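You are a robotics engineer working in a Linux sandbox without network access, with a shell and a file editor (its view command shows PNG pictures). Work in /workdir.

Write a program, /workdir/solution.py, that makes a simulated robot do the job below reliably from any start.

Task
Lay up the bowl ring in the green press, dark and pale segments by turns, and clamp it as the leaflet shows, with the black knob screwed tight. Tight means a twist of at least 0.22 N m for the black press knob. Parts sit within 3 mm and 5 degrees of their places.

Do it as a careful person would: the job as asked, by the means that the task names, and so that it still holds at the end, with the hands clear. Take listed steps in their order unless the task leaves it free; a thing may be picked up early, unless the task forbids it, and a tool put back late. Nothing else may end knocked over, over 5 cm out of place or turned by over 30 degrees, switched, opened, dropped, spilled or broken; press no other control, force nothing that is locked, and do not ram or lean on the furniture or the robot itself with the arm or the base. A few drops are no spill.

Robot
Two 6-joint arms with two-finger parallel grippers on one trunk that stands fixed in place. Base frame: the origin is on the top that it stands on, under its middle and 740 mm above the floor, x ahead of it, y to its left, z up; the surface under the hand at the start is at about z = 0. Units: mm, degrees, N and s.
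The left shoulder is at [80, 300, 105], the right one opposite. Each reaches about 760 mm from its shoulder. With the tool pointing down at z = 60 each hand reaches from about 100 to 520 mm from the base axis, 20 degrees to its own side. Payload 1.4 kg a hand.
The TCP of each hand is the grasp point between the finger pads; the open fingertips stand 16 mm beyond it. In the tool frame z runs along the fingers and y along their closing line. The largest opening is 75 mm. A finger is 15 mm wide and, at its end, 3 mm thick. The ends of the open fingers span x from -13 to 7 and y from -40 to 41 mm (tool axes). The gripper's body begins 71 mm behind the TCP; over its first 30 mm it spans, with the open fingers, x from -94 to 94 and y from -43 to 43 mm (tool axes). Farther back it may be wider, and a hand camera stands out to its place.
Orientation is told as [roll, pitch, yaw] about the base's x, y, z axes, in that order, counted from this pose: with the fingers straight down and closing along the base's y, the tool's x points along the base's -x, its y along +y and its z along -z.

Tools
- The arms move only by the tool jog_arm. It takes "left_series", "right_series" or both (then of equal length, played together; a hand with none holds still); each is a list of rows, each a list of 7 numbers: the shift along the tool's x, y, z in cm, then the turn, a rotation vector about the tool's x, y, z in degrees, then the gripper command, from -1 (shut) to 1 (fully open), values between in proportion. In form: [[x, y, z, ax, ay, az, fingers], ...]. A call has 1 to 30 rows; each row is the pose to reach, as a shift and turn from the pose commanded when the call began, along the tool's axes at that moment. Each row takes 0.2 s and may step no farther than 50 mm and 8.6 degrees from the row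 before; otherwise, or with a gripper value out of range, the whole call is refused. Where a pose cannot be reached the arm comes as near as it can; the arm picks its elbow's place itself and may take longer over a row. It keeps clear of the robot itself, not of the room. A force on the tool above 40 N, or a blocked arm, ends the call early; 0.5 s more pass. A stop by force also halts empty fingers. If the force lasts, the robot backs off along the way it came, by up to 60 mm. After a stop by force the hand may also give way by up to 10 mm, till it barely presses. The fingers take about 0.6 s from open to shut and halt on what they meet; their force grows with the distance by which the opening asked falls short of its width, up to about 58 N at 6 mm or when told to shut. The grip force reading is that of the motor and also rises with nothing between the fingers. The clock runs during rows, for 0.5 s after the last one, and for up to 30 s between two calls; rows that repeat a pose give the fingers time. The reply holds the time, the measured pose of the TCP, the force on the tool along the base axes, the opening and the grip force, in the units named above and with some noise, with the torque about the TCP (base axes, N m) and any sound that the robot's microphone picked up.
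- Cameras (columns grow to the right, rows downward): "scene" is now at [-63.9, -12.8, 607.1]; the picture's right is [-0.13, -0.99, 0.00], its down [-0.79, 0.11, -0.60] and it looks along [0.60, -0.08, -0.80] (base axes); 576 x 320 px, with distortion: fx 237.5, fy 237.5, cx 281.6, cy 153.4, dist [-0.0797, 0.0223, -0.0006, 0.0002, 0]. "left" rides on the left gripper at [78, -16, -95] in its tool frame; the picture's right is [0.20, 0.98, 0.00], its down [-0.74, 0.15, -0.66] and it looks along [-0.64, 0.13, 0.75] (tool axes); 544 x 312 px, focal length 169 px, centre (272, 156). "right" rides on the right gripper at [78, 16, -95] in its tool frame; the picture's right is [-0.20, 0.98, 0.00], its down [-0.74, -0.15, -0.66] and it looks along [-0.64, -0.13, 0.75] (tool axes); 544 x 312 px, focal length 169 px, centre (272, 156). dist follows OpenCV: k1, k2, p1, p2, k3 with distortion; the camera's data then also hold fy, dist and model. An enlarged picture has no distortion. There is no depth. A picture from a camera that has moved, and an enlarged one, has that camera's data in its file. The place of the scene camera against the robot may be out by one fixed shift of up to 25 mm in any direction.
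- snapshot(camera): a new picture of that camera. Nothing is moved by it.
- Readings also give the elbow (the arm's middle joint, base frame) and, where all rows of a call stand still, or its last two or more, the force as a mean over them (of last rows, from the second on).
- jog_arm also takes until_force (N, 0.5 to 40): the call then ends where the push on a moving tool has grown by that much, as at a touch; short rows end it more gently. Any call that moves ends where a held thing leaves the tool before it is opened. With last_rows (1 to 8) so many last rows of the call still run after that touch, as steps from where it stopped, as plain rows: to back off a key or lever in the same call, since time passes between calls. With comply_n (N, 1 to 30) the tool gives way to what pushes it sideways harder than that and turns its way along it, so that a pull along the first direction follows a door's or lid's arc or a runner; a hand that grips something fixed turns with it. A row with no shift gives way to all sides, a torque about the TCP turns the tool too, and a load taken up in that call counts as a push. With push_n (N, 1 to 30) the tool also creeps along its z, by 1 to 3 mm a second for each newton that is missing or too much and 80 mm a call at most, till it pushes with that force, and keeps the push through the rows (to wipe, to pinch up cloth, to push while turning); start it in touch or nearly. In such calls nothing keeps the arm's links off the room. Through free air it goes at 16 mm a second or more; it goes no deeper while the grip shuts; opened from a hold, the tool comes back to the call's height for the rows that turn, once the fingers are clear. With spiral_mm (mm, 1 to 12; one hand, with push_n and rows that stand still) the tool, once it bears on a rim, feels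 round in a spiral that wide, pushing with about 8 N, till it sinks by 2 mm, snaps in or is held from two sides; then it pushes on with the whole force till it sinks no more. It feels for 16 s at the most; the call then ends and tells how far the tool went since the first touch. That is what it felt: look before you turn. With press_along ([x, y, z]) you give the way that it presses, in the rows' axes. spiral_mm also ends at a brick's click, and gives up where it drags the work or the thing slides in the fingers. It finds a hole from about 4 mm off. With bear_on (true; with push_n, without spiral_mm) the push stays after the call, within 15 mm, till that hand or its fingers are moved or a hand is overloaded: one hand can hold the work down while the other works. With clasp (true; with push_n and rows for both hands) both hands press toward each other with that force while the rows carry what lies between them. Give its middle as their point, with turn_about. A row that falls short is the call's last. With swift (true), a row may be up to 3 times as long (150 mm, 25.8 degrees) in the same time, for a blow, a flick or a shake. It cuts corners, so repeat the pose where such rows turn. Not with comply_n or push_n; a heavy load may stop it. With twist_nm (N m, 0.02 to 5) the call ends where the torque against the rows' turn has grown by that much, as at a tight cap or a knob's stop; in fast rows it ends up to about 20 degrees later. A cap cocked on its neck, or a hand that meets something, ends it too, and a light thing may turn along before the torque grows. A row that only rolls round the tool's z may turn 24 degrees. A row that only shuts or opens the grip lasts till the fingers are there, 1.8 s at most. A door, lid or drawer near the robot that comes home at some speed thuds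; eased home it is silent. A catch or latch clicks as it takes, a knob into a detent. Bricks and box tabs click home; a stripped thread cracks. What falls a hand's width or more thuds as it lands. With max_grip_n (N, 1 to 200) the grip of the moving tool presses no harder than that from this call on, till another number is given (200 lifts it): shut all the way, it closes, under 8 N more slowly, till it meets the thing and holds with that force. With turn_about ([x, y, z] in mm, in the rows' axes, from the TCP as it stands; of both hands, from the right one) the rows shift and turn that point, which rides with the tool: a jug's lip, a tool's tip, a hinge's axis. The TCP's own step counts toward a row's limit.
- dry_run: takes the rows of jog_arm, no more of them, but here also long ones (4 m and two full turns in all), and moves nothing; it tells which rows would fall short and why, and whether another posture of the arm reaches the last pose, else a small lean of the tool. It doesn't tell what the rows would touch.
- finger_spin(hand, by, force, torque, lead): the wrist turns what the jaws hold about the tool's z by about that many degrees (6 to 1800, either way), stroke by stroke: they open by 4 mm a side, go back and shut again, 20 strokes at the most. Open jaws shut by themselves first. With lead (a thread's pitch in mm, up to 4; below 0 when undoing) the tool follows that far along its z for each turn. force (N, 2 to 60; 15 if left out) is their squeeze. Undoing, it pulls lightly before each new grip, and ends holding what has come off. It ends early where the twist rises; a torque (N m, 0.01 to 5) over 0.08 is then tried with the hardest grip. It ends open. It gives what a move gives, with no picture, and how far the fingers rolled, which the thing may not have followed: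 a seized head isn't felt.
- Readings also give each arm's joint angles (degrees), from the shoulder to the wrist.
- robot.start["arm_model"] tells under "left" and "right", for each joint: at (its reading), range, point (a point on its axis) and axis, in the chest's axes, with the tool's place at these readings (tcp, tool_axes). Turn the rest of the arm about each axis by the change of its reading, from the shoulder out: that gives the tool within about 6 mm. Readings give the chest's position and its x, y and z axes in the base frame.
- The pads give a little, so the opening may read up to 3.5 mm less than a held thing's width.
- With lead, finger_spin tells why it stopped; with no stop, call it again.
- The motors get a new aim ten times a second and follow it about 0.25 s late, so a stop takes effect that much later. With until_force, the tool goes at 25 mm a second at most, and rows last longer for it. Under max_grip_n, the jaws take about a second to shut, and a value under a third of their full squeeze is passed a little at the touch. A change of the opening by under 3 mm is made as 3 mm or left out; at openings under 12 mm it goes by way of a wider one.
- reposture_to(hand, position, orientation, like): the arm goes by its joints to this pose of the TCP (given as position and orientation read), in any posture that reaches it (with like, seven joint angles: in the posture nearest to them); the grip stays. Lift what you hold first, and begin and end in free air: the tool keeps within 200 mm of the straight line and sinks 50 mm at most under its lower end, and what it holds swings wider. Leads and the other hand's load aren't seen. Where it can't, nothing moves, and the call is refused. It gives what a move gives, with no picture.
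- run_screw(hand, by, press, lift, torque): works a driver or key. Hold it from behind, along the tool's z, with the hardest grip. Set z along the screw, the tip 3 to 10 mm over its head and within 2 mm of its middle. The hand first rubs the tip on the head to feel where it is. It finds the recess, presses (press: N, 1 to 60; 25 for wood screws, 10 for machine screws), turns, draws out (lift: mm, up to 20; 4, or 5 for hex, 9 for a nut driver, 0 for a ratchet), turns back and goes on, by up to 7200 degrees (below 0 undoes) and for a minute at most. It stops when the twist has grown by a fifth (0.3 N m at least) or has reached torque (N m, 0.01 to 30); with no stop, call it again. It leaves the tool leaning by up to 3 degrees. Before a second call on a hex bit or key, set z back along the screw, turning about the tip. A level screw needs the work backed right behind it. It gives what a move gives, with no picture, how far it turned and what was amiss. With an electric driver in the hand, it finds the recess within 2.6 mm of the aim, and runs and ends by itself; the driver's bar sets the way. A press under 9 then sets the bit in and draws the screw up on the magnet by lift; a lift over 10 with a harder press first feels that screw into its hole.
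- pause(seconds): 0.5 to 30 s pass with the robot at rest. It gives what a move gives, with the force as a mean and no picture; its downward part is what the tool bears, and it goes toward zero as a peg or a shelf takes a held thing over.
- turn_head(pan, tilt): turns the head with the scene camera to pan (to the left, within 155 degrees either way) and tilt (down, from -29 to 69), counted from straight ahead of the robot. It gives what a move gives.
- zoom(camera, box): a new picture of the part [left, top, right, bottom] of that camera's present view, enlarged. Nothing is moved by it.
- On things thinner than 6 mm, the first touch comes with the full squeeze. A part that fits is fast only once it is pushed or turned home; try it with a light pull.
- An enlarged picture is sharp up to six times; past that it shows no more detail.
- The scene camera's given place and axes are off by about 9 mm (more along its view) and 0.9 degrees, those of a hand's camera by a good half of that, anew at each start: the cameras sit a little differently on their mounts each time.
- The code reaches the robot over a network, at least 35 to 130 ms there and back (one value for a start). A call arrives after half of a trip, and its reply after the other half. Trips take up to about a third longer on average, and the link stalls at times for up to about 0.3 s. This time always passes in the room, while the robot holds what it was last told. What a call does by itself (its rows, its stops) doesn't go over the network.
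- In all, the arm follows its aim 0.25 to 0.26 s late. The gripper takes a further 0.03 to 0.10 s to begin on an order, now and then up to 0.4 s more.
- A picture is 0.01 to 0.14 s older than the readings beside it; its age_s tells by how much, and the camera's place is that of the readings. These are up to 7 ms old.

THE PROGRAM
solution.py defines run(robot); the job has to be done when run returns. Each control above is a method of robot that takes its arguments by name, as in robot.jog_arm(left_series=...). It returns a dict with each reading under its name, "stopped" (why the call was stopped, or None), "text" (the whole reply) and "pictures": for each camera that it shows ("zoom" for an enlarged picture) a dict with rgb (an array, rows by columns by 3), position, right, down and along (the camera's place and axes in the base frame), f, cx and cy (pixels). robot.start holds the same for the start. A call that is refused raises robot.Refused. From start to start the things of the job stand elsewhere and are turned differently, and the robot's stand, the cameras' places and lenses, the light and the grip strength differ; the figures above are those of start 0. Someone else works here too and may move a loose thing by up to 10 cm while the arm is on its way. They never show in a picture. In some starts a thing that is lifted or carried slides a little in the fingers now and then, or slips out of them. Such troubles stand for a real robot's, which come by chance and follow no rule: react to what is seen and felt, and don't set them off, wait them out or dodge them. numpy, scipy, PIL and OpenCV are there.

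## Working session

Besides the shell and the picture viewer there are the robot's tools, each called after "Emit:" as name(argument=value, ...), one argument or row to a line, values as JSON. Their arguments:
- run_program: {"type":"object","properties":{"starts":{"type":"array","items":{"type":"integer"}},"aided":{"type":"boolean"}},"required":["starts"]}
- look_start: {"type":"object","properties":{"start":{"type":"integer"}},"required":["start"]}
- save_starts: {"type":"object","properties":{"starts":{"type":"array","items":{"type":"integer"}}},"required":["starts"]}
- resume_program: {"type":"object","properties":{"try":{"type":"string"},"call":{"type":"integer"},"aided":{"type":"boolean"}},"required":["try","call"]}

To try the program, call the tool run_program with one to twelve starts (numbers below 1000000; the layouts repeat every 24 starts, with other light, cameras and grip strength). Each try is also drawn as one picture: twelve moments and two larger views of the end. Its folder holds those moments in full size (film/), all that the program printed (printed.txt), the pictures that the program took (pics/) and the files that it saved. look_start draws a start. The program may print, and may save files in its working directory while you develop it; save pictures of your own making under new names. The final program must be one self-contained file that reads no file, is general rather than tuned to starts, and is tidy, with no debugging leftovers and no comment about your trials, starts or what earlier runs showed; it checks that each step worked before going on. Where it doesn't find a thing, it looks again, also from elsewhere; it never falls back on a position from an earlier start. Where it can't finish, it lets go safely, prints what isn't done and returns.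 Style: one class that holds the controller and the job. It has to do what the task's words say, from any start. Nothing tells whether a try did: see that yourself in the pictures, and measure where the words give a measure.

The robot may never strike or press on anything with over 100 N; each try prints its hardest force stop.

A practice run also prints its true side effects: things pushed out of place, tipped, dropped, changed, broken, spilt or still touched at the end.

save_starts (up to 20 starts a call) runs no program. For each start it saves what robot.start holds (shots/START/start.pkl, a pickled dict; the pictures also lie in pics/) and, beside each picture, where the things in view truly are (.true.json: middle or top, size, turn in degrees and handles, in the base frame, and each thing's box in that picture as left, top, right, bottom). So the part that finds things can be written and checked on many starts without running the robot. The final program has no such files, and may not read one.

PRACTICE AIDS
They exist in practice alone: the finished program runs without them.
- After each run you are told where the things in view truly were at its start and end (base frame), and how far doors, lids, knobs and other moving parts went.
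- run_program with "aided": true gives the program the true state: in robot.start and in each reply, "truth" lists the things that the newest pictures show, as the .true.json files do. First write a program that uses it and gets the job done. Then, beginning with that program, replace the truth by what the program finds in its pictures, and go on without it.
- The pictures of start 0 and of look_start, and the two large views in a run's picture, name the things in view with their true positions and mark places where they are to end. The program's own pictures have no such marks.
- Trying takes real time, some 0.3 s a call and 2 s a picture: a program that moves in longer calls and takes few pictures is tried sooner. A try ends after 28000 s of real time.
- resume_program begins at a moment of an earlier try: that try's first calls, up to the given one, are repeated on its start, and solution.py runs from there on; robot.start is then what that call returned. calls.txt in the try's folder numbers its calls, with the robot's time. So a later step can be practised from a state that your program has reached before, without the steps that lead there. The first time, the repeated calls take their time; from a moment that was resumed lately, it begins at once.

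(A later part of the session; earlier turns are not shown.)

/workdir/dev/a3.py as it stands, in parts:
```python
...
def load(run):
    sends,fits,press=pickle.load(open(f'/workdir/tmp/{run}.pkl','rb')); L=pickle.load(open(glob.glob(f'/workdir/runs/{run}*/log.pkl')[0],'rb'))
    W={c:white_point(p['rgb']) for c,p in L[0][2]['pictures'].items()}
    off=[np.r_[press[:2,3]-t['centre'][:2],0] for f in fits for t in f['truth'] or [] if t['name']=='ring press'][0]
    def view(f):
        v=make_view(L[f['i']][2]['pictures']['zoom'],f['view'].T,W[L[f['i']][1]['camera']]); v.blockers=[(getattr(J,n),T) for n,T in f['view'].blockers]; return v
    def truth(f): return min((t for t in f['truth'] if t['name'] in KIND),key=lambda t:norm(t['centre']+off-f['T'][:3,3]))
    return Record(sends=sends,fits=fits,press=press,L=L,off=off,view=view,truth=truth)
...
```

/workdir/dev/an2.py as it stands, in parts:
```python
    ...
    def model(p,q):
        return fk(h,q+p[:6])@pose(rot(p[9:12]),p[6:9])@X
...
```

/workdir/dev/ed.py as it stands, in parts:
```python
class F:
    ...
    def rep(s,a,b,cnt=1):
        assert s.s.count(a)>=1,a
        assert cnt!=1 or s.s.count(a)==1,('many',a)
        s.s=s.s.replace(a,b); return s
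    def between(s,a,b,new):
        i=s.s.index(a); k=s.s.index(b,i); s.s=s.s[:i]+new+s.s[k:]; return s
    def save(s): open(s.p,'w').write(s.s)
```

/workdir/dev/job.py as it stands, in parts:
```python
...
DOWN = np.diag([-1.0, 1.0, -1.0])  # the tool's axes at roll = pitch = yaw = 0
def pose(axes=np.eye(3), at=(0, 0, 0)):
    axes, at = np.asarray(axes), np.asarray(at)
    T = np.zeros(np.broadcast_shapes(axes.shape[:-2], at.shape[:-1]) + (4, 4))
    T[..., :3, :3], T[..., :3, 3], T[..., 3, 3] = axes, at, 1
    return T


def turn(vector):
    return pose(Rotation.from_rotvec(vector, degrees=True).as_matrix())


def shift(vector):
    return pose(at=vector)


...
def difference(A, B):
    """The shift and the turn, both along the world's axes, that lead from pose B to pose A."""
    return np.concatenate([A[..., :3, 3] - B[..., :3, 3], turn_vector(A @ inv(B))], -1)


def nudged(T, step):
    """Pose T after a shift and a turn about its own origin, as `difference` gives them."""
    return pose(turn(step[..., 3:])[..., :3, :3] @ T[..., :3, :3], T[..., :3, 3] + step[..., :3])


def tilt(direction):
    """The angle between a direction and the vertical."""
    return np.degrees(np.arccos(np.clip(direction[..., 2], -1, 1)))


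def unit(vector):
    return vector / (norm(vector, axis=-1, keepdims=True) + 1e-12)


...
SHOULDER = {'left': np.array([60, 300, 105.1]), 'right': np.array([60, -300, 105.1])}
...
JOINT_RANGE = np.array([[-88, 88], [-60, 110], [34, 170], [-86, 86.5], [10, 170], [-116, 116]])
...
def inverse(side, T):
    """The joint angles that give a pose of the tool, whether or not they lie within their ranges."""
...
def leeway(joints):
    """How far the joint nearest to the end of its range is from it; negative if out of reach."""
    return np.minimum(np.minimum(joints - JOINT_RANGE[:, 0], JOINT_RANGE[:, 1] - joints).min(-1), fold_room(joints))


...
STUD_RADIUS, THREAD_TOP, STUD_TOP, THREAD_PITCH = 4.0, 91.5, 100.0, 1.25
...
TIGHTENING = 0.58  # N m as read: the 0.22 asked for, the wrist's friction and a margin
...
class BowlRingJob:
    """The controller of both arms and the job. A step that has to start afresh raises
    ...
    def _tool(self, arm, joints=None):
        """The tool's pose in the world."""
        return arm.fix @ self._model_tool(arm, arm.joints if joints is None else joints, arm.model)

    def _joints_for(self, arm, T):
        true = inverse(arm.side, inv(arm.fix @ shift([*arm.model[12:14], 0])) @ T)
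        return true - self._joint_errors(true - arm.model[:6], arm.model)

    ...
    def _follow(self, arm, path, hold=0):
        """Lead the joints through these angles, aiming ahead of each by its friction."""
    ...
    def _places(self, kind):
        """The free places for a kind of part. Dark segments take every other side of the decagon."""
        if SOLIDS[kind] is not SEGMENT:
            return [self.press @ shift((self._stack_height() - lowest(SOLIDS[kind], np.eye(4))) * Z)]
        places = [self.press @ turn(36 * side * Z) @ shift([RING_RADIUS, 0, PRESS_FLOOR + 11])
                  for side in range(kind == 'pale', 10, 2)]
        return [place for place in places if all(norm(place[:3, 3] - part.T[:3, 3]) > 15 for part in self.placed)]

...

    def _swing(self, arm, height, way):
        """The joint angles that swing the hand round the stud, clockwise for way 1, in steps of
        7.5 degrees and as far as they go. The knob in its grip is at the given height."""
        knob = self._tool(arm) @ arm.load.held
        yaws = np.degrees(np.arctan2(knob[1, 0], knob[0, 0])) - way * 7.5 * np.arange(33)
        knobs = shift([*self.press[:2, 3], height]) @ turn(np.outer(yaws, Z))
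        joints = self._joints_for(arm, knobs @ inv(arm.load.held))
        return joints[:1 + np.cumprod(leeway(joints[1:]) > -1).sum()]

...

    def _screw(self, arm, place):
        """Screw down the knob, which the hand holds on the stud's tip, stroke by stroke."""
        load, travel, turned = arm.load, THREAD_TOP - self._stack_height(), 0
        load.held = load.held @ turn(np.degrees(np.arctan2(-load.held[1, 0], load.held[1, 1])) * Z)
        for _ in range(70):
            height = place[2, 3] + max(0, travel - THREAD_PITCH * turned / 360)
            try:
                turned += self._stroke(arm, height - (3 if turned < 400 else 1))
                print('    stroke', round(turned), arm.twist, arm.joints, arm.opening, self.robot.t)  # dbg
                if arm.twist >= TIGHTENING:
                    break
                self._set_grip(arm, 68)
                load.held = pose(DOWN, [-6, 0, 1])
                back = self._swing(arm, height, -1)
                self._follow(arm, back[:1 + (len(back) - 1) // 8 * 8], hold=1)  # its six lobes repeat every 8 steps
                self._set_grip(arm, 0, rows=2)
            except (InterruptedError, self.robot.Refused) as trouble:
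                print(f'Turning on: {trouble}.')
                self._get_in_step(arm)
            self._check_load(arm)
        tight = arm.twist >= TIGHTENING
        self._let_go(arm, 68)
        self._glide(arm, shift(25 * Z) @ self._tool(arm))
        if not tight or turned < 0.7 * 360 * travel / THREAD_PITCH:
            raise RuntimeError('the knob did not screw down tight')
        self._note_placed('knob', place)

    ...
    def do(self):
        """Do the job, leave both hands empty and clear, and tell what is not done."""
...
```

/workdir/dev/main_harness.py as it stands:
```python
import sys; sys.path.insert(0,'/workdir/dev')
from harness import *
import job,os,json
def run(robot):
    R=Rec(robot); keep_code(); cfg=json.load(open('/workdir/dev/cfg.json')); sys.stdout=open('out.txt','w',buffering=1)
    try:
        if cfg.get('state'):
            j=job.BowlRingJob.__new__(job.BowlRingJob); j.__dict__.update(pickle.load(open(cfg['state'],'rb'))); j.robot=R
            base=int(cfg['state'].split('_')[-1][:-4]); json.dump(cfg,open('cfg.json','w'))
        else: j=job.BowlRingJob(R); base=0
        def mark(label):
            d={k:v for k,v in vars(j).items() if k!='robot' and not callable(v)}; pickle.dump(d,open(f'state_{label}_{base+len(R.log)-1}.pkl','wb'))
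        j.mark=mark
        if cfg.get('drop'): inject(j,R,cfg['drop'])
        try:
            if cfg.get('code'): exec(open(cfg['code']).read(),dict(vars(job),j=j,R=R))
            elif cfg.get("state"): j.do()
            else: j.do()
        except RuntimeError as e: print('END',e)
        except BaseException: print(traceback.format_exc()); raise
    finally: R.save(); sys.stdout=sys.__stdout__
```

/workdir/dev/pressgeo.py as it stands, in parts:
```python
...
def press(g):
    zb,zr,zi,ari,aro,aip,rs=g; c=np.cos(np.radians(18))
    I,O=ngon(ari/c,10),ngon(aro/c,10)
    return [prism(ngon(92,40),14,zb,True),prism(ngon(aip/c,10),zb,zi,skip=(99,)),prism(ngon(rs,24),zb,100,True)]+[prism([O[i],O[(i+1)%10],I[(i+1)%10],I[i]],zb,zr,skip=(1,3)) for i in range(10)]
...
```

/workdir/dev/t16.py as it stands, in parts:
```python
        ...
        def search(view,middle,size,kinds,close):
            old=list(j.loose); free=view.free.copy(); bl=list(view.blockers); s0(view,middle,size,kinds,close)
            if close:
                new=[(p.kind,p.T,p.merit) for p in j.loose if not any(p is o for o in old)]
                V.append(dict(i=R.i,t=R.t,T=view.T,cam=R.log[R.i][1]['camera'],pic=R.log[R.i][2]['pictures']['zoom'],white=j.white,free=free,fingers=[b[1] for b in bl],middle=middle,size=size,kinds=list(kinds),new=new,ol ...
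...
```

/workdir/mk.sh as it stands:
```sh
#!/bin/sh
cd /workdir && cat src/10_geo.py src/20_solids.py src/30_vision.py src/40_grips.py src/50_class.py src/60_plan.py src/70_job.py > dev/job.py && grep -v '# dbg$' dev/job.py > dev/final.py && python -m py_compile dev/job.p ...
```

View /workdir/runs/041_start3065/film.png

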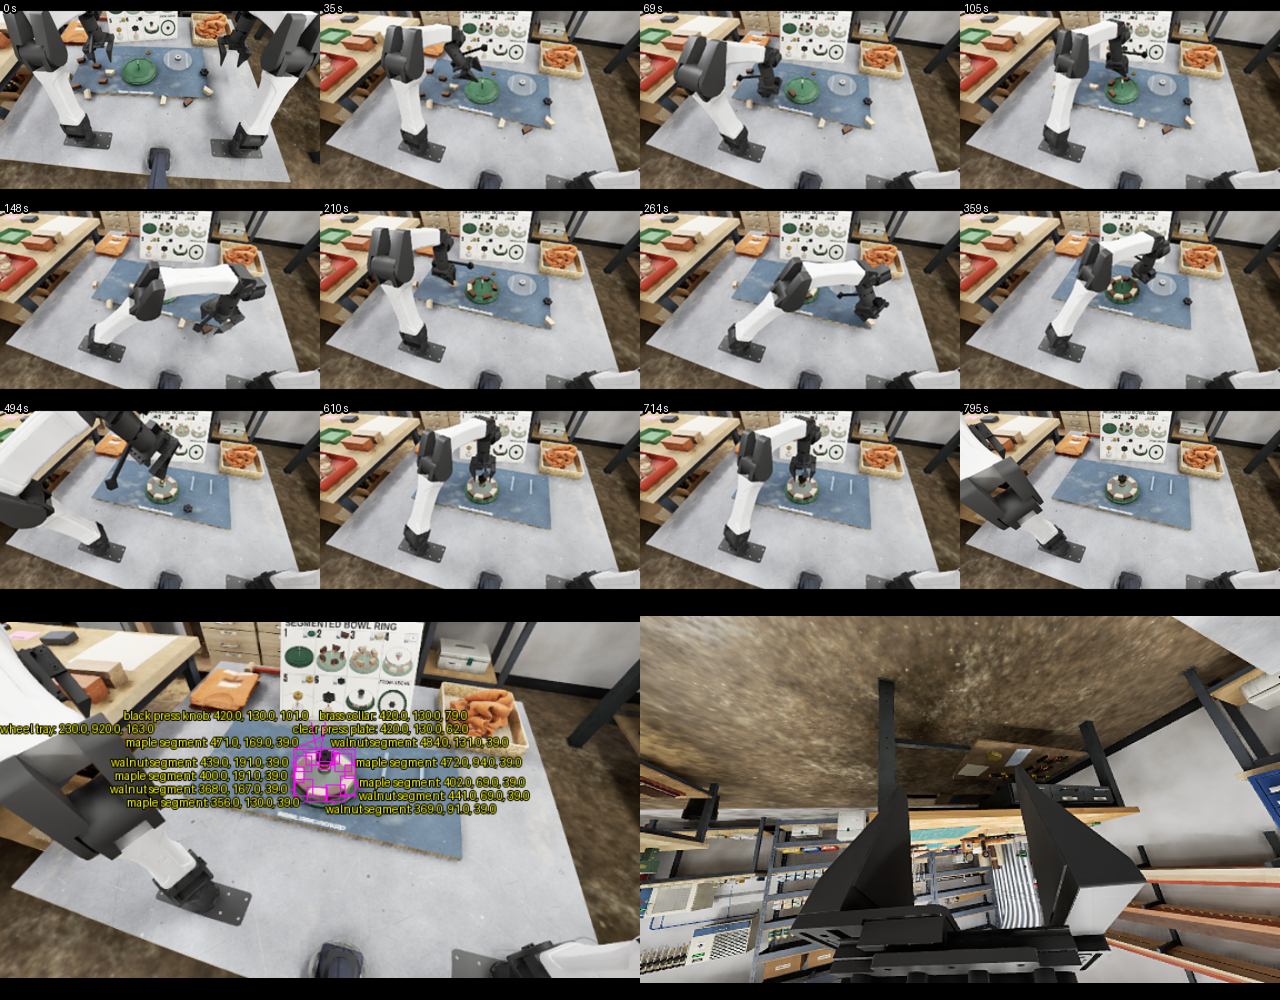

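```bash
cd /workdir && cat > tmp/t62.py <<'EOF'
import sys,glob,re,pickle; sys.path.insert(0,'/workdir/dev')
import job; from job import *
np.set_printoptions(precision=1,suppress=True,linewidth=200)
for side,p in (('left',(420,130)),('right',(420,-220)),('right',(370,-220)),('right',(320,-220))):
    knobs=shift([*p,101])@turn(np.outer(np.arange(0,360,15),Z))
    q=inverse(side,knobs@inv(pose(DOWN,[-6,0,1]))); ok=abs(q[:,5])<116
    print(side,p,'J4',q[ok,3].min().round(1),q[ok,3].max().round(1),'J3',q[ok,2].min().round(1))
for d in sorted(glob.glob('/workdir/runs/0[2-4]*_start*')):
    f=sorted(glob.glob(d+'/state_onknob_*.pkl'))
    if not f: continue
    try: s=pickle.load(open(f[-1],'rb'))
    except Exception as e: print(d,e); continue
    L=[l for l in open(d+'/out.txt') if 'stroke' in l]
    j4=[float(re.search(r'\[(.*)\]',l).group(1).split()[3]) for l in L]
    print(d[14:],s['press'][:2,3].round(),'zero',s['main'].model[1:4],'strokes',len(L),'J4 max',max(j4) if j4 else None, L[-1].split()[1:3] if L else '')
EOF
python tmp/t62.py
```

```text
left (420, 130) J4 75.7 83.5 J3 57.6
right (420, -220) J4 73.0 78.5 J3 70.8
right (370, -220) J4 70.6 73.4 J3 87.5
right (320, -220) J4 70.1 70.8 J3 100.7
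022_start10 [423. 138.] zero [-0.2  1.   1.2] strokes 12 J4 max 77.9 ['2198', '0.64']
022_start18 [429. 149.] zero [-0.3  0.2 -1.1] strokes 12 J4 max 86.3 ['2200', '0.68']
022_start5 [429. 138.] zero [0.3 0.3 2.8] strokes 12 J4 max 75.7 ['2213', '0.86']
022_start8 [402. 142.] zero [-0.   0.2 -1.7] strokes 15 J4 max 87.5 ['2200', '0.74']
023_start1 [ 366. -237.] zero [-0.3 -0.   0.8] strokes 11 J4 max 71.5 ['2228', '1.31']
023_start11 [ 394. -218.] zero [-0.2  0.1  1.4] strokes 11 J4 max 71.1 ['2201', '0.7']
023_start3 [ 402. -221.] zero [-0.3  0.2 -1.3] strokes 12 J4 max 80.1 ['2202', '0.81']
023_start7 [ 424. -228.] zero [-0.1 -0.1  1. ] strokes 12 J4 max 72.6 ['2200', '0.75']
023_start9 [ 352. -225.] zero [-0.4 -0.1 -1.4] strokes 11 J4 max 72.6 ['2200', '0.66']
025_start10 [423. 138.] zero [0.  0.8 1.3] strokes 12 J4 max 75.9 ['2199', '0.7']
025_start14 [410. 134.] zero [-0.3  0.3 -2.3] strokes 16 J4 max 86.9 ['2189', '0.6']
025_start15 [422. 128.] zero [-0.4  0.7 -0.1] strokes 13 J4 max 78.7 ['2198', '0.7']
025_start16 [412. 142.] zero [0.1 0.5 2.4] strokes 12 J4 max 72.1 ['2193', '0.63']
025_start19 [ 427. -218.] zero [-0.6  0.8  1.2] strokes 12 J4 max 74.5 ['2200', '0.65']
025_start2 [411. 109.] zero [-0.  -0.3 -3.3] strokes 38 J4 max 87.7 ['2174', '0.62']
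025_start20 [ 347. -214.] zero [-0.5  0.4  0.5] strokes 11 J4 max 71.8 ['2210', '0.84']
025_start3 [ 402. -221.] zero [-0.8  0.6 -1.3] strokes 12 J4 max 78.5 ['2203', '0.74']
027_start26 [414. 132.] zero [ 0.1 -0.4 -3.3] strokes 38 J4 max 87.5 ['2177', '0.77']
027_start29 [428. 129.] zero [0.2 0.5 2.9] strokes 13 J4 max 77.5 ['2209', '0.84']
027_start30 [421. 126.] zero [0.2 0.6 0.9] strokes 12 J4 max 80.8 ['2203', '0.59']
027_start32 [404. 136.] zero [-0.1  0.1 -1.5] strokes 12 J4 max 87.7 ['2202', '0.74']
027_start34 [432. 113.] zero [-0.2  0.9  1.2] strokes 12 J4 max 77.0 ['2201', '0.69']
027_start35 [ 368. -217.] zero [-0.6  0.6  1.2] strokes 11 J4 max 69.5 ['2200', '0.71']
027_start37 [ 410. -214.] zero [-0.1  0.  -0. ] strokes 12 J4 max 77.4 ['2222', '1.34']
027_start41 [431. 146.] zero [-0.2 -0.  -2.7] strokes 38 J4 max 88.0 ['2177', '0.98']
027_start42 [423. 132.] zero [-0.3  0.4 -1.2] strokes 12 J4 max 86.9 ['2197', '0.59']
027_start46 [446. 131.] zero [0.2 0.2 2.2] strokes 13 J4 max 78.8 ['2204', '0.79']
029_start48 [ 373. -216.] zero [-0.3  0.3 -0.3] strokes 12 J4 max 72.1 ['2228', '1.46']
029_start51 [ 422. -220.] zero [-0.7  0.7 -1.4] strokes 11 J4 max 77.2 ['2207', '0.82']
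029_start52 [ 368. -231.] zero [-0.  -0.  -0.5] strokes 11 J4 max 77.9 ['2196', '0.66']
029_start53 [420. 121.] zero [-0.   0.5  3. ] strokes 12 J4 max 77.0 ['2222', '1.15']
029_start54 [435. 148.] zero [-0.3  0.8  0.8] strokes 13 J4 max 77.7 ['2205', '0.79']
041_start2413 [ 409. -225.] zero [-0.  -0.1 -0.1] strokes 12 J4 max 77.5 ['2196', '0.63']
041_start3002 [432. 132.] zero [ 0.2 -0.4 -3.4] strokes 38 J4 max 87.9 ['2179', '0.65']
041_start3008 [433. 125.] zero [ 0.2 -0.1 -1.6] strokes 11 J4 max 86.9 ['2207', '0.69']
041_start3009 [ 353. -212.] zero [-0.2 -0.2 -1.2] strokes 12 J4 max 73.4 ['2221', '1.16']
041_start3011 [ 376. -227.] zero [-0.3  0.5  1.4] strokes 10 J4 max 72.5 ['2198', '0.61']
041_start3012 [ 324. -232.] zero [-0.4  0.6  3.3] strokes 10 J4 max 68.6 ['2200', '0.6']
041_start3015 [427. 128.] zero [ 0.   0.6 -0.1] strokes 11 J4 max 75.7 ['2204', '0.71']
041_start3016 [399. 135.] zero [0.1 0.4 2.4] strokes 12 J4 max 75.9 ['2197', '0.7']
041_start3020 [ 364. -228.] zero [-0.4  0.2  0.4] strokes 12 J4 max 72.2 ['2201', '0.71']
041_start3065 [410. 127.] zero [-0.1 -0.1 -2.7] strokes 70 J4 max 88.4 ['254', '-0.03']
041_start3091 [ 413. -220.] zero [-0.5  0.9  1.2] strokes 11 J4 max 72.9 ['2207', '0.88']
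041_start3106 [428. 132.] zero [0.1 0.8 1.2] strokes 11 J4 max 76.9 ['2203', '0.7']
```

```bash
cd /workdir && cut -c1-150 runs/041_start3011/out.txt | head -130
```

```text
Starting this step afresh: the dark segment is not where it was.
dark right [ 348. -481.   27.] direct 0.3 7 50.3
  take dark 22 [-0.7 -1.  -0.6  0.8 -0.3 -0. ]
  load dark 0.96 70 [-0.6  0.6 -1.  -0.   0.1  0.3]
  press True [-0.2 -0.2 -0.6 -0.1 -0.2 -0.1]
    inside [-2.1  0.1  6.5]
    after [-0.2  0.7  2.2] 4
    after [ 2.6  2.  -0.3] 9
dark right [383.  13.  28.] direct 0.2 4 76.6
  take dark 22 [ 1.2 -0.   0.1 -0.1 -0.5  0. ]
  load dark 0.96 68 [-1.4  0.7 -0.1 -0.8  1.1  0. ]
  press True [-0.8 -0.1 -0.5  0.3 -0.1  0. ]
    inside [-0.3  1.4  7.2]
    after [ 0.9 -0.4  0.2] 4
dark right [206.  34.  14.] direct 0.2 4 103.3
  take dark 22 [-1.  -0.1 -0.7 -0.5  0.4 -0. ]
  load dark 0.98 69 [-0.5  0.7 -0.9 -1.   0.4 -0.3]
  press True [ 0.  -0.1 -0.1 -0.   0.   0. ]
    inside [ 0.7 -0.3  7.2]
    after [ 0.8 -0.   0.2] 4
dark right [428.  98.  29.] direct 2.4 25 128.2
  take dark 22 [ 0.9 -0.9  0.7  0.7  0.8  0.2]
  load dark 0.95 59 [ 0.2  0.7 -1.2 -0.4  1.   0.9]
  press True [-0.7  0.5 -0.2 -0.2  0.3  0.2]
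Starting this step afresh: the dark segment cannot go to its place in this grip.
  load dark 0.95 59 [ 0.2  0.  -0.3 -0.2  0.2 -0. ]
  down [ 1.  -1.   0.6  0.5 -1.  -0.2] 26
dark right [442. -85.  27.] direct 0.2 1 155.3
  take dark 22 [ 0.2 -0.2  1.1 -0.7 -0.3 -0. ]
  load dark 0.96 69 [-0.1  0.6  1.2 -0.8 -0.3  0.3]
  press True [-0.8  1.3 -1.6 -0.2  0.   0.1]
    inside [-0.2 -0.8  8.2]
    after [0.5 0.7 1. ] 4
dark right [202. -56.  13.] transfer 15.5 28 181.9
  take dark 48.4 [ 0.5  0.1 -0.6  0.3  0.1 -0. ]
  load dark 0.99 82 [-0.1  0.8  0.2 -0.8  1.1  0.9]
  down [ 3.3 -1.7 -0.8 -0.5 -2.2  0.3] 35
dark right [ 279. -371.   25.] direct 0.5 1 209.6
  take dark 22 [-0.1 -0.7 -0.3 -0.1 -0.5 -0.2]
  load dark 0.95 69 [ 0.7  0.6 -0.9 -1.1 -0.2 -0.5]
  press True [ 1.1 -0.   0.7 -0.2 -0.  -0.2]
    inside [-1.4 -0.8  8.6]
    after [ 0.3  1.6 -0.1] 4
  views 3 [-0.7 -0.2  0.7 -0.1 -0.7  0.7 -0.6  0.6  0.5]
  review dark 0.94 355 [-0.   0.5  0.2] [-0.1  0.6  0.5]
  review dark 0.94 325 [ 0.4 -0.1  0.2] [ 0.1 -0.6  0.1]
  review dark 0.9 295 [-0.1  0.7  0.1] [-0.1 -0.1 -0.3]
  review dark 0.94 303 [-1.3 -1.3  1.8] [-0.2  9.1  0. ]
  FLAGGED
  review dark 0.95 284 [-0.1  1.   0.2] [-0.  -0.3  0.3]
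dark right [ 397. -167.   40.] direct 0.2 9 247.4
  take dark 22 [ 0.8 -0.4  0.6  0.7  0.1 -0.3]
  load dark 0.95 66 [ 0.5  0.8 -1.1 -0.   1.3  0.2]
  press True [-1.4 -0.1 -0.5 -0.3  0.4  0.3]
    inside [ 0.1 -0.4  7.9]
    after [1.8 0.9 0.5] 4
  views 3 [-0.5  0.5  0.7 -0.6 -0.3  0.7 -0.1 -0.9  0.5]
  review dark 0.95 307 [0.1 0.4 0.3] [0.  0.3 0.4]
  review dark 0.94 319 [ 0.3 -0.1  0.2] [-0.1 -0.2  0.2]
  review dark 0.92 273 [-0.3  0.3  0.2] [-0.2  0.1 -0.3]
  review dark 0.86 281 [0.4 0.9 0.3] [-0.  -1.8  0. ]
  review dark 0.93 267 [ 0.1 -0.4  0.2] [-0.   0.1 -0.2]
pale right [351. -75.  26.] direct 0.0 0 279.6
  take pale 22 [ 0.5 -0.1 -0.1 -0.3 -0.1  0. ]
  load pale 0.97 70 [-0.4  0.6  0.6 -0.5 -0.7 -0.1]
  press True [ 0.9 -1.  -0.6  0.3 -0.  -0.1]
    inside [0.4 0.4 6.8]
    after [ 0.8 -0.9 -0.8] 4
pale right [ 266. -513.   29.] direct 0.1 1 304.3
  take pale 22 [-0.5  0.   0.1  0.2  0.1  0. ]
  load pale 0.98 71 [ 0.4  0.5  0.5 -0.  -0.1 -0.1]
  press True [ 0.1  0.3  0.1 -0.2 -0.3 -0.3]
    inside [-1.8 -1.1  7.2]
    after [ 1.3  0.2 -0. ] 4
pale right [285.  -1.  27.] direct 0.2 1 330.1
  take pale 22 [ 0.7 -0.  -0.1  0.5  0.3 -0.4]
  load pale 0.91 69 [-0.5  0.5 -0.6 -0.4 -0.7  0.1]
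  press True [ 0.2  0.3  0.7 -0.2  0.   0.2]
    inside [-0.8 -0.8  6.4]
    after [0.9 0.5 0.1] 4
pale right [373.  90.  26.] direct 0.9 14 353.2
  take pale 22 [-0.3  0.3 -0.2 -0.1 -0.5  0. ]
  load pale 0.92 70 [ 0.3  0.4 -1.5  0.1 -0.6 -0.2]
  press True [ 0.8  0.7  0.8 -0.2 -0.   0.1]
    inside [1.  0.  7.9]
    after [ 0.6 -0.4 -0.3] 4
pale right [ 210. -299.   13.] transfer 19.9 20 388.9
  take pale 22.0 [-0.8 -0.  -1.4  0.4  0.2 -0.3]
  load pale 0.94 52 [-0.5 -0.1  0.9  3.8 -1.   0.8]
  down [-0.4  0.5  1.2 -0.   0.4  0.7] 61
pale right [379. -60.  25.] direct 0.4 0 433.1
  take pale 22 [-0.2 -1.1  0.3  0.6  0.3 -0.1]
  load pale 0.91 69 [ 1.6  0.4 -0.6 -0.5 -0.4 -0.6]
  press True [ 0.1 -0.8  0.3  0.3 -0.  -0.2]
    inside [-0.5  0.9  7.3]
    after [ 0.8 -0.7 -0.2] 4
  views 3 [-0.7  0.1  0.7 -0.2  0.7  0.7 -0.6 -0.6  0.5]
  review dark 0.85 256 [ 0.1 -1.   0.3] [ 0.5 -0.  -0.8]
  review dark 0.8 248 [ 0.2 -0.4  0. ] [ 0.8 -0.4 -0.8]
  review dark 0.96 201 [ 0.1 -0.7 -0.2] [-0.1  0.2  0.1]
  review dark 0.88 245 [ 0.3 -0.1  0.3] [ 0.3  0.5 -0.6]
  review dark 0.82 217 [ 0.   0.8 -0.1] [-0.1  0.2 -0.2]
  review pale 0.99 244 [ 0.5 -0.2 -0.1] [ 0.3 -0.7  0.3]
  review pale 0.94 254 [ 0.3 -0.8  0.2] [ 0.3 -0.  -0.4]
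  review pale 0.97 212 [ 0.3  0.3 -0. ] [ 0.1  0.2 -0.3]
  review pale 0.94 207 [-0.1 -0.9 -0.2] [-0.  -0.2 -0.1]
  review pale 0.99 249 [ 0.  -1.   0.2] [ 0.   0.1 -0.7]
plate right [ 466. -430.   34.] direct 0.1 0 471.3
  take plate 34.0 [ 1.2  0.7 -0.8 -0.   0.   0.2]
  load plate 0.75 257 [-0.8  0.6 -0.5 -0.4  0.1 -0.1]
  press True [ 0.1  1.2 -0.1 -0.  -0.2  0.5]
  load plate 0.79 256 [ 0.1 -0.  -0.  -0.  -0.  -0.3]
  press True [-1.9  0.2  0.2 -0.5 -0.2 -0.3]
    aimed [0. 0.] [-0.   0.5  4.7] [-0.6  0.   4.2]
    leaned [-1.5 -0.5 -7.7]
    lowered [-1.  -1.4  2.5 -0.1 -0.5 -0.4]
collar right [519. -15.  21.] direct 1.0 14 500.3
  take collar 26 [ 0.6  0.8  0.4  0.5 -0.3  0.3]
  load collar 0.84 115 [ 0.6  0.6 -0.5  0.5 -0.2  0.1]
  press True [-1.5  3.3  0.1 -0.6 -0.1  0.5]
  load collar 0.84 114 [-0.  -0.   0.   0.1  0.  -0. ]
  press True [ 0.4 -1.   0.7 -0.1 -0.  -0.4]
    aimed [0. 0.] [-0.3  0.2  3.8] [ 0.4 -0.2  4.1]
    leaned [ 0.1 -0.6 -7.7]
    lowered [-0.6 -1.1  1.  -0.3 -0.6 -0.3]
knob right [ 361. -539.   29.] direct 0.1 0 530.7
  take knob 39.9 [ 0.5 -0.1 -0.7 -0.8  0.8  0. ]
  load knob 0.82 172 [-0.2  0.5  0.2 -0.2  0.4 -0. ]
  press True [-0.2 -0.   0.6 -0.2 -0.3 -0. ]
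  load knob 0.84 171 [ 0.   0.1 -0.1 -0.1 -0.  -0. ]
```

```bash
cd /workdir && cat > tmp/edit58.py <<'EOF'
import sys; sys.path.insert(0,'/workdir/dev')
from ed import F
f=F('70_job.py')
f.between('''    def _swing(self''','''    def _screw(''','''    def _swing(self, arm, height, way, most_lean):
        """The joint angles that swing the hand round the stud, clockwise for way 1, in steps of
        7.5 degrees and as far as they go. The knob in its grip is at the given height.

        Where the wrist cannot bend down far enough, the hand leans a little, which the pads allow.
        """
        knob = self._tool(arm) @ arm.load.held
        yaws = np.degrees(np.arctan2(knob[1, 0], knob[0, 0])) - way * 7.5 * np.arange(33)
        knobs = shift([*self.press[:2, 3], height]) @ turn(np.outer(yaws, Z))
        lean = np.clip(self._joints_for(arm, knobs @ inv(arm.load.held))[:, 3] - JOINT_RANGE[3, 1], 0, most_lean)
        hinge = unit(np.cross(self.press[:3, 3] - SHOULDER[arm.side], Z))
        joints = self._joints_for(arm, nudged(knobs, np.outer(lean, np.r_[0, 0, 0, hinge])) @ inv(arm.load.held))
        return joints[:1 + np.cumprod(leeway(joints[1:]) > -1).sum()]

    def _stroke(self, arm, path):
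        """Turn the knob in the fingers along a swing, or till it is tight. Returns the angle.

        The twist is read at rest, between short moves.
        """
        start = self._tool(arm)
        while len(path) and arm.twist < TIGHTENING:
            steps = 6 if arm.twist < 0.17 else 2
            self._follow(arm, path[:steps])
            path = path[steps:]
        return (30 - difference(self._tool(arm), start)[5]) % 360 - 30

''')
f.rep('''        for _ in range(70):
            height = place[2, 3] + max(0, travel - THREAD_PITCH * turned / 360)
            try:
                turned += self._stroke(arm, height - (3 if turned < 400 else 1))
''','''        for stroke in range(70):
            height = place[2, 3] + max(0, travel - THREAD_PITCH * turned / 360)
            most_lean = min(0.75 * stroke, 7)  # the thread is started square
            try:
                turned += self._stroke(arm, self._swing(arm, height - (3 if turned < 400 else 1), 1, most_lean)[1:])
''')
f.rep("back = self._swing(arm, height, -1)","back = self._swing(arm, height, -1, most_lean)")
f.save()
EOF
python tmp/edit58.py && ./mk.sh && awk 'length>120' dev/final.py; ls runs/041_start3065/*.pkl runs/041_start3002/*knob*.pkl; cat > dev/c_screw.py <<'EOF'
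j._screw(j.main, j._places('knob')[0]); j.do()
EOF
cat > tmp/t63.py <<'EOF'
import sys,glob,re,pickle; sys.path.insert(0,'/workdir/dev')
import job; from job import *
np.set_printoptions(precision=1,suppress=True,linewidth=200)
j=BowlRingJob.__new__(BowlRingJob); j.__dict__.update(pickle.load(open(glob.glob('/workdir/runs/041_start3065/state_onknob*')[0],'rb')))
arm=j.main; arm.load.held=pose(DOWN,[-6,0,1])
for lean in (0,2,7):
    q=j._swing(arm,100,1,lean); print(lean,len(q)); 
print(np.c_[q,tilt(-j._tool(arm,q)[:,:3,2])][::2])
EOF
python tmp/t63.py
```

```text
  1873 dev/job.py
  1850 dev/final.py
  3723 total
runs/041_start3002/state_knob_406.pkl
runs/041_start3002/state_knob_432.pkl
runs/041_start3002/state_onknob_468.pkl
runs/041_start3065/log.pkl
runs/041_start3065/state_collar_325.pkl
runs/041_start3065/state_dark_0.pkl
runs/041_start3065/state_dark_115.pkl
runs/041_start3065/state_dark_49.pkl
runs/041_start3065/state_dark_65.pkl
runs/041_start3065/state_dark_81.pkl
runs/041_start3065/state_knob_352.pkl
runs/041_start3065/state_knob_377.pkl
runs/041_start3065/state_onknob_407.pkl
runs/041_start3065/state_pale_135.pkl
runs/041_start3065/state_pale_141.pkl
runs/041_start3065/state_pale_161.pkl
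runs/041_start3065/state_pale_183.pkl
runs/041_start3065/state_pale_201.pkl
runs/041_start3065/state_pale_213.pkl
runs/041_start3065/state_pale_250.pkl
runs/041_start3065/state_pale_266.pkl
runs/041_start3065/state_plate_291.pkl
runs/041_start3065/state_plate_297.pkl
0 11
2 32
7 32
[[ -20.1   28.4   74.8   80.    89.6 -107.2    0. ]
 [ -19.8   30.9   71.1   81.3   89.6  -91.9    0. ]
 [ -19.8   33.5   67.    82.8   89.6  -77.     0. ]
 [ -20.3   36.1   62.8   84.3   89.6  -62.4    0. ]
 [ -20.9   38.6   58.7   85.9   89.6  -48.1    0. ]
 [ -21.9   39.6   56.9   85.8   89.6  -34.     0.9]
 [ -22.9   39.6   56.7   84.8   89.7  -20.1    2.1]
 [ -24.2   39.6   56.7   84.1   89.7   -6.3    2.8]
 [ -25.5   39.6   56.7   84.    89.6    7.4    2.9]
 [ -26.7   39.6   56.7   84.5   89.6   21.1    2.4]
 [ -27.9   39.6   56.8   85.4   89.6   35.     1.3]
 [ -28.9   39.4   57.3   86.5   89.6   49.     0. ]
 [ -29.6   37.    61.3   84.9   89.6   63.2    0. ]
 [ -30.2   34.4   65.5   83.3   89.6   77.7    0. ]
 [ -30.3   31.7   69.7   81.8   89.6   92.5    0. ]
 [ -30.2   29.2   73.5   80.5   89.6  107.7    0. ]]
```

```bash
cd /workdir && cat > tmp/edit59.py <<'EOF'
import sys; sys.path.insert(0,'/workdir/dev')
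from ed import F
f=F('70_job.py')
f.rep('''        lean = np.clip(self._joints_for(arm, knobs @ inv(arm.load.held))[:, 3] - JOINT_RANGE[3, 1], 0, most_lean)
        hinge = unit(np.cross(self.press[:3, 3] - SHOULDER[arm.side], Z))
''','''        excess = self._joints_for(arm, knobs @ inv(arm.load.held))[:, 3] - JOINT_RANGE[3, 1]
        lean, hinge = np.clip(0.7 * excess, 0, most_lean), unit(np.cross(self.press[:3, 3] - SHOULDER[arm.side], Z))
''')
f.rep("most_lean = min(0.75 * stroke, 7)","most_lean = min(0.5 * stroke, 6)")
f.save()
EOF
python tmp/edit59.py && ./mk.sh && awk 'length>120' dev/final.py; python tmp/t63.py | head -14; echo '{"state":"/workdir/runs/041_start3065/state_onknob_407.pkl","code":"/workdir/dev/c_screw.py"}' > dev/cfg.json; cp dev/main_harness.py solution.py
```

```text
  1873 dev/job.py
  1850 dev/final.py
  3723 total
0 11
2 32
7 32
[[ -20.1   28.4   74.8   80.    89.6 -107.2    0. ]
 [ -19.8   30.9   71.1   81.3   89.6  -91.9    0. ]
 [ -19.8   33.5   67.    82.8   89.6  -77.     0. ]
 [ -20.3   36.1   62.8   84.3   89.6  -62.4    0. ]
 [ -20.9   38.6   58.7   85.9   89.6  -48.1    0. ]
 [ -21.9   40.    56.3   86.3   89.6  -34.     0.6]
 [ -23.    40.5   55.4   85.9   89.7  -20.1    1.4]
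 [ -24.2   40.7   54.9   85.6   89.7   -6.3    1.9]
 [ -25.5   40.7   54.8   85.6   89.6    7.4    2. ]
 [ -26.7   40.6   55.2   85.8   89.6   21.1    1.7]
 [ -27.9   40.2   56.    86.1   89.6   35.     0.9]
```

Emit:
resume_program(
  try="041_start3065",
  call=407,
  aided=true,
)

```text
start 3065: the program ran to its end; ended at 734 s after 104 calls; force stops 0; side effects: none; picture: runs/042_start3065/film.png
truly, at the start (base frame, mm): walnut segment middle [304.0, 430.0, 25.0], turned 114.0 degrees; maple segment middle [264.0, 361.0, 18.0], turned -161.0 degrees; walnut segment middle [339.0, 303.0, 25.0], turned -85.0 degrees; maple segment middle [370.0, 508.0, 11.0], turned 19.0 degrees; walnut segment middle [438.0, 366.0, 25.0], turned -95.0 degrees; maple segment middle [396.0, 280.0, 25.0], turned -90.0 degrees; walnut segment middle [477.0, 469.0, 25.0], turned -70.0 degrees; maple segment middle [254.0, -3.0, 11.0], turned -7.0 degrees; walnut segment middle [254.0, -114.0, 11.0], turned 133.0 degrees; maple segment middle [311.0, -206.0, 25.0], turned -131.0 degrees; clear press plate middle [510.0, -70.0, 33.0], turned -90.0 degrees; brass collar middle [562.0, 96.0, 19.0], turned 54.0 degrees; black press knob middle [423.0, -203.0, 25.0], turned 146.0 degrees; ring press middle [420.0, 130.0, 57.0], turned -90.0 degrees; bowl ring board middle [450.0, 130.0, 11.0], turned -90.0 degrees; bowl ring leaflet middle [787.0, 149.0, 133.0], turned -82.0 degrees
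truly, at the end (base frame, mm): walnut segment middle [368.0, 167.0, 39.0], turned 54.0 degrees; maple segment middle [356.0, 130.0, 39.0], turned 90.0 degrees; walnut segment middle [439.0, 191.0, 39.0], turned -17.0 degrees; maple segment middle [472.0, 94.0, 39.0], turned -126.0 degrees; walnut segment middle [484.0, 131.0, 39.0], turned -89.0 degrees; maple segment middle [402.0, 69.0, 39.0], turned 163.0 degrees; walnut segment middle [441.0, 69.0, 39.0], turned -161.0 degrees; maple segment middle [400.0, 191.0, 39.0], turned 18.0 degrees; walnut segment middle [370.0, 91.0, 39.0], turned 127.0 degrees; maple segment middle [471.0, 168.0, 39.0], turned -53.0 degrees; clear press plate middle [420.0, 130.0, 62.0], turned -75.0 degrees; brass collar middle [420.0, 130.0, 79.0], turned 56.0 degrees; black press knob middle [420.0, 130.0, 95.0], turned 150.0 degrees; wheel tray middle [230.0, 920.0, 163.0], turned 89.0 degrees
```

```bash
cd /workdir && cp dev/final_030.py solution.py; cat runs/042_start3065/out.txt; cut -c1-150 runs/041_start3065/out.txt | sed -n 45,100p
```

```text
    stroke 27 0.07 [-16.7  35.3  63.8  86.3  95.6 -76.7] 38.8 528.5
    stroke 85 0.05 [-23.   41.2  54.1  87.7  89.4 -24.1] 38.4 535.0
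    stroke 285 0.08 [-30.   28.4  74.9  79.4  89.  110.3] 38.4 548.6
    stroke 343 0.07 [-30.2  28.3  74.3  80.2  89.9 109. ] 38.8 556.2
    stroke 521 0.09 [-30.3  28.8  74.6  79.3  89.  107.9] 38.4 572.0
    stroke 706 0.06 [-29.8  28.1  75.5  79.3  88.6 114.6] 38.4 587.9
    stroke 943 0.05 [-30.1  28.1  75.4  79.4  89.1 112.9] 38.8 608.7
    stroke 1181 0.05 [-30.   28.3  75.1  79.5  89.3 111.8] 38.8 629.3
    stroke 1359 0.06 [-30.3  28.6  75.3  79.   88.7 110.6] 38.4 644.9
    stroke 1537 0.02 [-30.4  28.6  75.3  78.8  88.7 109.4] 38.4 660.3
    stroke 1714 0.05 [-30.4  29.4  74.5  79.4  88.9 107.8] 38.4 675.7
    stroke 1893 0.03 [-30.4  29.   75.1  78.7  88.8 107.4] 38.4 691.7
    stroke 2078 0.06 [-29.8  28.3  76.3  78.5  89.1 114.4] 38.4 708.3
    stroke 2206 0.9 [-25.8  41.8  54.2  86.3  89.2   7.4] 38.8 725.3
The ring is laid up and clamped.
  review dark 0.9 322 [-0.2  0.8  0.1] [-0.1 -0.  -0.2]
  review dark 0.96 259 [-0.5 -0.2  0.1] [-0.  -0.1  0. ]
  review dark 0.96 284 [ 0.3 -0.4  0.1] [ 0.1 -0.2 -0.3]
  review dark 0.94 305 [ 0.3 -0.6  0.3] [ 0.   0.3 -0. ]
pale left [242.  -7.  12.] direct 0.1 1 180.8
  take pale 22 [-0.3  0.4 -0.7 -0.   0.2 -0.2]
  load pale 0.9 67 [-2.4 -0.2  0.1  1.1 -0.4  0.3]
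  press True [-0.2 -0.5 -0.2 -0.1 -0.6  0.1]
    inside [-0.9 -1.1  8.9]
    after [0.6 0.1 3.9] 4
    after [1.1 0.9 0.1] 9
pale left [386. 280.  24.] direct 0.4 4 205.0
  take pale 22 [ 1.4  0.8 -0.3 -0.2 -0.2  0.2]
  load pale 0.88 71 [ 1.8 -0.1 -0.  -0.1 -0.5 -0.5]
  press True [ 1.7 -0.6 -0.1  0.2  0.2  0.4]
    inside [-0.5  0.8  7.1]
    after [1.3 0.1 4.3] 4
    after [-1.6 -1.   0.3] -5
    after [ 0.8 -0.6  0.4] 4
pale left [252. 359.  19.] direct 3.2 12 233.7
  take pale 22 [ 0.8  0.6 -0.8  0.   0.  -0.1]
  load pale 0.92 70 [-0.5 -0.2  2.   0.9  1.2  0.2]
  press True [-0.4 -0.5 -1.7 -0.3 -0.3  0.2]
    inside [-1.   1.3  9.1]
    after [1.4 0.3 0.1] 4
pale left [ 300. -215.   29.] direct 7.7 40 259.4
  take pale 22 [-0.4 -0.3  1.3 -0.3 -0.2 -0. ]
  load pale 0.86 53 [-0.7  0.1 -2.9 -0.8  0.2  0.7]
  press True [-0.7 -0.9 -0.  -0.1 -0.1 -0.4]
Starting this step afresh: the pale segment cannot go to its place in this grip.
  load pale 0.94 57 [-0.1 -0.2 -0.2  0.3 -0.3  0.4]
  down [ 1.6  0.8 -2.5 -0.7  0.1  0.4] 37
pale left [310. -31.  26.] direct 0.6 7 289.8
  take pale 22 [-0.1  0.4 -0.1 -0.6  0.7  0.2]
  load pale 0.9 70 [ 1.2 -0.1 -0.5  1.2 -0.4  0.1]
  press True [-0.3 -0.6 -0.5 -0.3  0.  -0. ]
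    inside [ 0.  -0.3  8.7]
    after [0.3 0.5 4.3] 4
    after [-0.9  0.3  3.8] -5
    after [-4.3 -0.4  1.9] -10
    after [-0.7  0.1 -0.6] 4
pale left [357. 507.  10.] transfer 14.2 4 323.4
  take pale 22 [ 1.2  0.5 -0.9 -0.2  0.1 -0.1]
  load pale 0.92 66 [-1.  -0.3 -0.5  2.2  2.2  0.4]
  down [ 0.3  2.1  1.4  0.2 -0.5  0.2] 65
pale left [405. 427.  25.] direct 0.8 11 346.5
  take pale 22 [-0.5  0.5 -0.9 -0.5  0.2  0.1]
  load pale 0.94 70 [-0.1 -0.1  0.7  0.6 -0.   0.2]
  press True [ 0.4 -1.  -1.   0.1  0.4 -0.1]
    inside [ 0.4 -0.1  7.8]
    after [0.4 0.4 3.4] 4
    after [0.7 0.2 3.4] 9
    after [0.6 0.  3.3] 14
    after [-1.6 -0.3  0. ] -5
    after [-0.  -0.1  0.1] 4
  views 3 [-0.1  0.7  0.7 -0.7  0.2  0.7 -0.6 -0.6  0.5]
```

```bash
cd /workdir && grep -n -B22 -A22 "does not go down" runs/041_start3106/out.txt | cut -c1-150;  grep -n -B45 -A12 "FLAGGED" runs/041_start3015/out.txt | cut -c1-150; grep -h "^  down" runs/041_*/out.txt | awk '$NF>50' | wc -l; for d in runs/041_*; do echo $d $(grep -c transfer $d/out.txt) $(grep "^  down" $d/out.txt | awk '{print $NF}'); done
```

```text
59-  load pale 0.81 68 [-2.9  0.3  2.2  0.5 -0.5  0.1]
60-  press True [ 0.3  0.5 -0.6  0.2 -0.2 -0.1]
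61-    inside [-1.2  1.1  8.3]
62-    after [ 1.8  0.4 -0.4] 4
63-pale left [296. -30.  29.] direct 0.5 7 297.1
64-  take pale 22 [-1.  -0.7  0.7 -0.1  0.   0. ]
65-  load pale 0.88 67 [-1.3  0.4  1.3  0.6 -0.8  0.3]
66-  press True [-0.2 -0.9  0.4  0.3  0.5 -0.3]
67-    inside [-0.8  0.9  6.4]
68-    after [1.1 0.  2.8] 4
69-    after [ 3.2 -0.4  0.2] 9
70-pale left [ 328. -202.   31.] direct 3.8 32 322.3
71-  take pale 22 [ 0.1 -1.1  0.9  0.1 -0.8  0.1]
72-  load pale 0.87 51 [-0.1 -0.  -3.4 -0.8 -4.1  1. ]
73-  press True [-0.8  0.2  0.1 -0.2 -0.1  0.1]
74-    inside [ 3.  -1.4  9.7]
75-  load pale 0.81 62 [-0.2  0.4  2.6  0.8  4.8 -0.5]
76-  press True [-2.3  2.   1.1 -0.9 -0.5 -0.1]
77-    inside [ 2.5 -0.3  9. ]
78-  load pale 0.8 62 [-0.2  0.   0.2  0.4  0.1  0. ]
79-  press True [-0.8  0.1 -1.2 -0.1 -0.6 -0.2]
80-    inside [ 1.8 -0.9  9.1]
81:Starting this step afresh: the segment does not go down into the trough.
82-  load pale 0.75 63 [ 0.1 -0.1 -0.2 -0.4 -0.3  0.1]
83-  down [ 0.4 -1.7 -5.3 -0.2 -1.  -0.4] 30
84-  views 3 [-0.1  0.7  0.7 -0.7  0.2  0.7 -0.6 -0.6  0.5]
85-  review dark 0.9 245 [ 0.2 -0.1 -0. ] [-0.2  0.1 -0.9]
86-  review dark 0.93 249 [-0.3 -1.5 -0.1] [-1.2 -0.4 -0.5]
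87-  review dark 0.91 235 [ 0.1 -0.1  0.3] [-0.3 -0.9  0.1]
88-  review dark 0.92 276 [0.3 0.6 0.5] [ 0.   0.4 -0.2]
89-  review dark 0.95 280 [ 0.3 -0.7 -0. ] [-0.1 -0.5 -0.2]
90-  review pale 0.94 211 [ 0.4 -0.4  0.3] [ 0.5 -2.  -0. ]
91-  review pale 0.96 212 [-0.   0.7  0.2] [-0.1  0.2  0. ]
92-  review pale 0.97 227 [ 0.5 -0.   0.3] [ 0.1  0.4 -0.2]
93-  review pale 0.93 231 [ 0.3 -0.2  0.2] [ 0.3 -0.  -0.2]
94-pale left [331. -12.  29.] direct 0.2 1 410.5
95-  take pale 22 [ 0.2  0.7 -1.3 -0.   0.2  0.1]
96-  load pale 0.9 72 [ 0.4  0.3  1.1  0.1 -0.2  0.7]
97-  press True [-0.2  0.8 -0.9 -0.3 -0.1  0.2]
98-    inside [-0.6  0.7  7.3]
99-    after [ 0.7  1.3 -0.4] 4
100-  views 3 [-0.1  0.7  0.7 -0.7  0.2  0.7 -0.6 -0.6  0.5]
101-  review dark 0.88 237 [ 0.3 -0.6  0.1] [-0.8  1.2 -0.3]
102-  review dark 0.97 253 [-0.   1.   0.1] [-0.6 -0.4  0.4]
103-  review dark 0.89 241 [ 0.1 -0.4  0.6] [-0.3 -1.1  0.2]
1-dark left [405. 357.  24.] direct 0.2 4 39.8
2-  take dark 22 [ 0.3  1.1  0.1 -0.6 -0.3  0.3]
3-  load dark 0.94 71 [ 1.1 -0.   0.5 -0.1 -0.6 -0.2]
4-  press True [ 1.  -1.2 -1.8  0.3 -0.   0.2]
5-    inside [-0.4 -0.3  7.2]
6-    after [ 2.5  0.  -0.1] 4
7-dark left [482. 407.  26.] direct 0.1 1 67.5
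8-  take dark 22 [-0.2 -0.8 -0.4  0.1  0.1  0. ]
9-  load dark 0.97 70 [ 1.1 -0.3  1.2  0.1  0.1  0.6]
10-  press True [ 0.1 -0.4 -0.1 -0.1  0.1 -0. ]
11-    inside [-0.8 -0.8  6.9]
12-    after [-0.4  0.3 -0.6] 4
13-dark left [330. -98.  29.] direct 0.4 11 89.7
14-  take dark 22 [ 1.4 -0.6  1.6 -0.3 -0.2  0.3]
15-  load dark 0.96 66 [ 0.  -0.2  0.  -0.4  0.4  0.2]
16-  press True [-1.2 -1.8 -0.4  0.6  0.1 -0.2]
17-    inside [-0.7  1.2  7.6]
18-    after [0.6 0.3 1.3] 4
19-dark left [264. 279.  11.] direct 0.5 11 113.1
20-  take dark 22 [ 0.8 -0.8 -0.2  0.3 -0.  -0.5]
21-  load dark 0.95 67 [ 0.4 -0.6  0.6  0.4  0.4  0.3]
22-  press True [ 0.9  1.5  0.8 -0.3 -0.6  0.3]
23-    inside [-1.2 -0.7  7.8]
24-    after [ 0.5 -0.1  0.1] 4
25-dark left [345. 517.  12.] transfer 16.7 7 134.9
26-  take dark 22 [ 1.6 -0.2  0.4  0.1 -0.2 -0.1]
27-  load dark 0.91 67 [-0.6 -0.6  0.4 -0.3  1.   0.4]
28-  down [-0.7  0.1  1.7 -0.5  0.4 -0.4] 63
29-dark left [493. 399.  24.] direct 0.2 4 157.7
30-  take dark 22 [ 0.5  0.1 -1.2  0.4  0.2 -0.1]
31-  load dark 0.88 67 [-0.8 -0.8 -1.1 -0.3  1.4  0.3]
32-  press True [-0.3 -1.5 -0.2 -0.   0.1  0.1]
33-    inside [ 0.2 -0.9  7.8]
34-    after [-1.3  0.2  0.1] 4
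35-  views 3 [-0.1  0.7  0.7 -0.7  0.2  0.7 -0.6 -0.6  0.5]
36-  review dark 0.89 292 [0.3 0.4 0.2] [ 0.1 -0.2 -0.3]
37-  review dark 0.95 326 [ 0.3 -0.3  0.1] [-0.  -0.2  0.3]
38-  review dark 0.91 299 [-0.8  0.8  1.6] [-0.3  9.  -0.1]
39:  FLAGGED
40-  review dark 0.9 333 [0.2 0.6 0.3] [ 0.2  0.4 -0.3]
41-  review dark 0.89 289 [-0.3  0.6  0.1] [-0.  -0.1 -0.4]
42-dark left [376.  91.  40.] direct 0.5 9 194.2
43-  take dark 22 [-0.4  1.1  0.2  0.9  0.5  0.1]
44-  load dark 0.96 72 [-0.1 -0.5 -0.1 -0.4 -0.6  0.1]
45-  press True [ 0.1  0.2  0.1  0.1 -0.1  0. ]
46-    inside [-0.5  0.6  6.9]
47-    after [ 1.5 -0.8 -0.2] 4
48-  views 3 [-0.7  0.2  0.7 -0.1  0.7  0.7 -0.6 -0.6  0.5]
49-  review dark 0.9 295 [0.3 0.3 0.1] [ 0.  -0.2 -0.2]
50-  review dark 0.96 325 [ 0.4 -0.3  0.1] [-0.1 -0.4  0.2]
51-  review dark 0.89 356 [0.1 0.6 0.4] [ 0.3  1.1 -0.4]
14
runs/041_start2413 2 65 46
runs/041_start3002 4 63 18 27 3
runs/041_start3008 3 62 64 23
runs/041_start3009 1 49
runs/041_start3011 2 26 35 61
runs/041_start3012 3 62 61 53
runs/041_start3015 4 63 14 66 2
runs/041_start3016 2 65 6
runs/041_start3020 2 35 38
runs/041_start3065 2 37 65 0
runs/041_start3091 1 64
runs/041_start3106 3 63 30 38 31
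```

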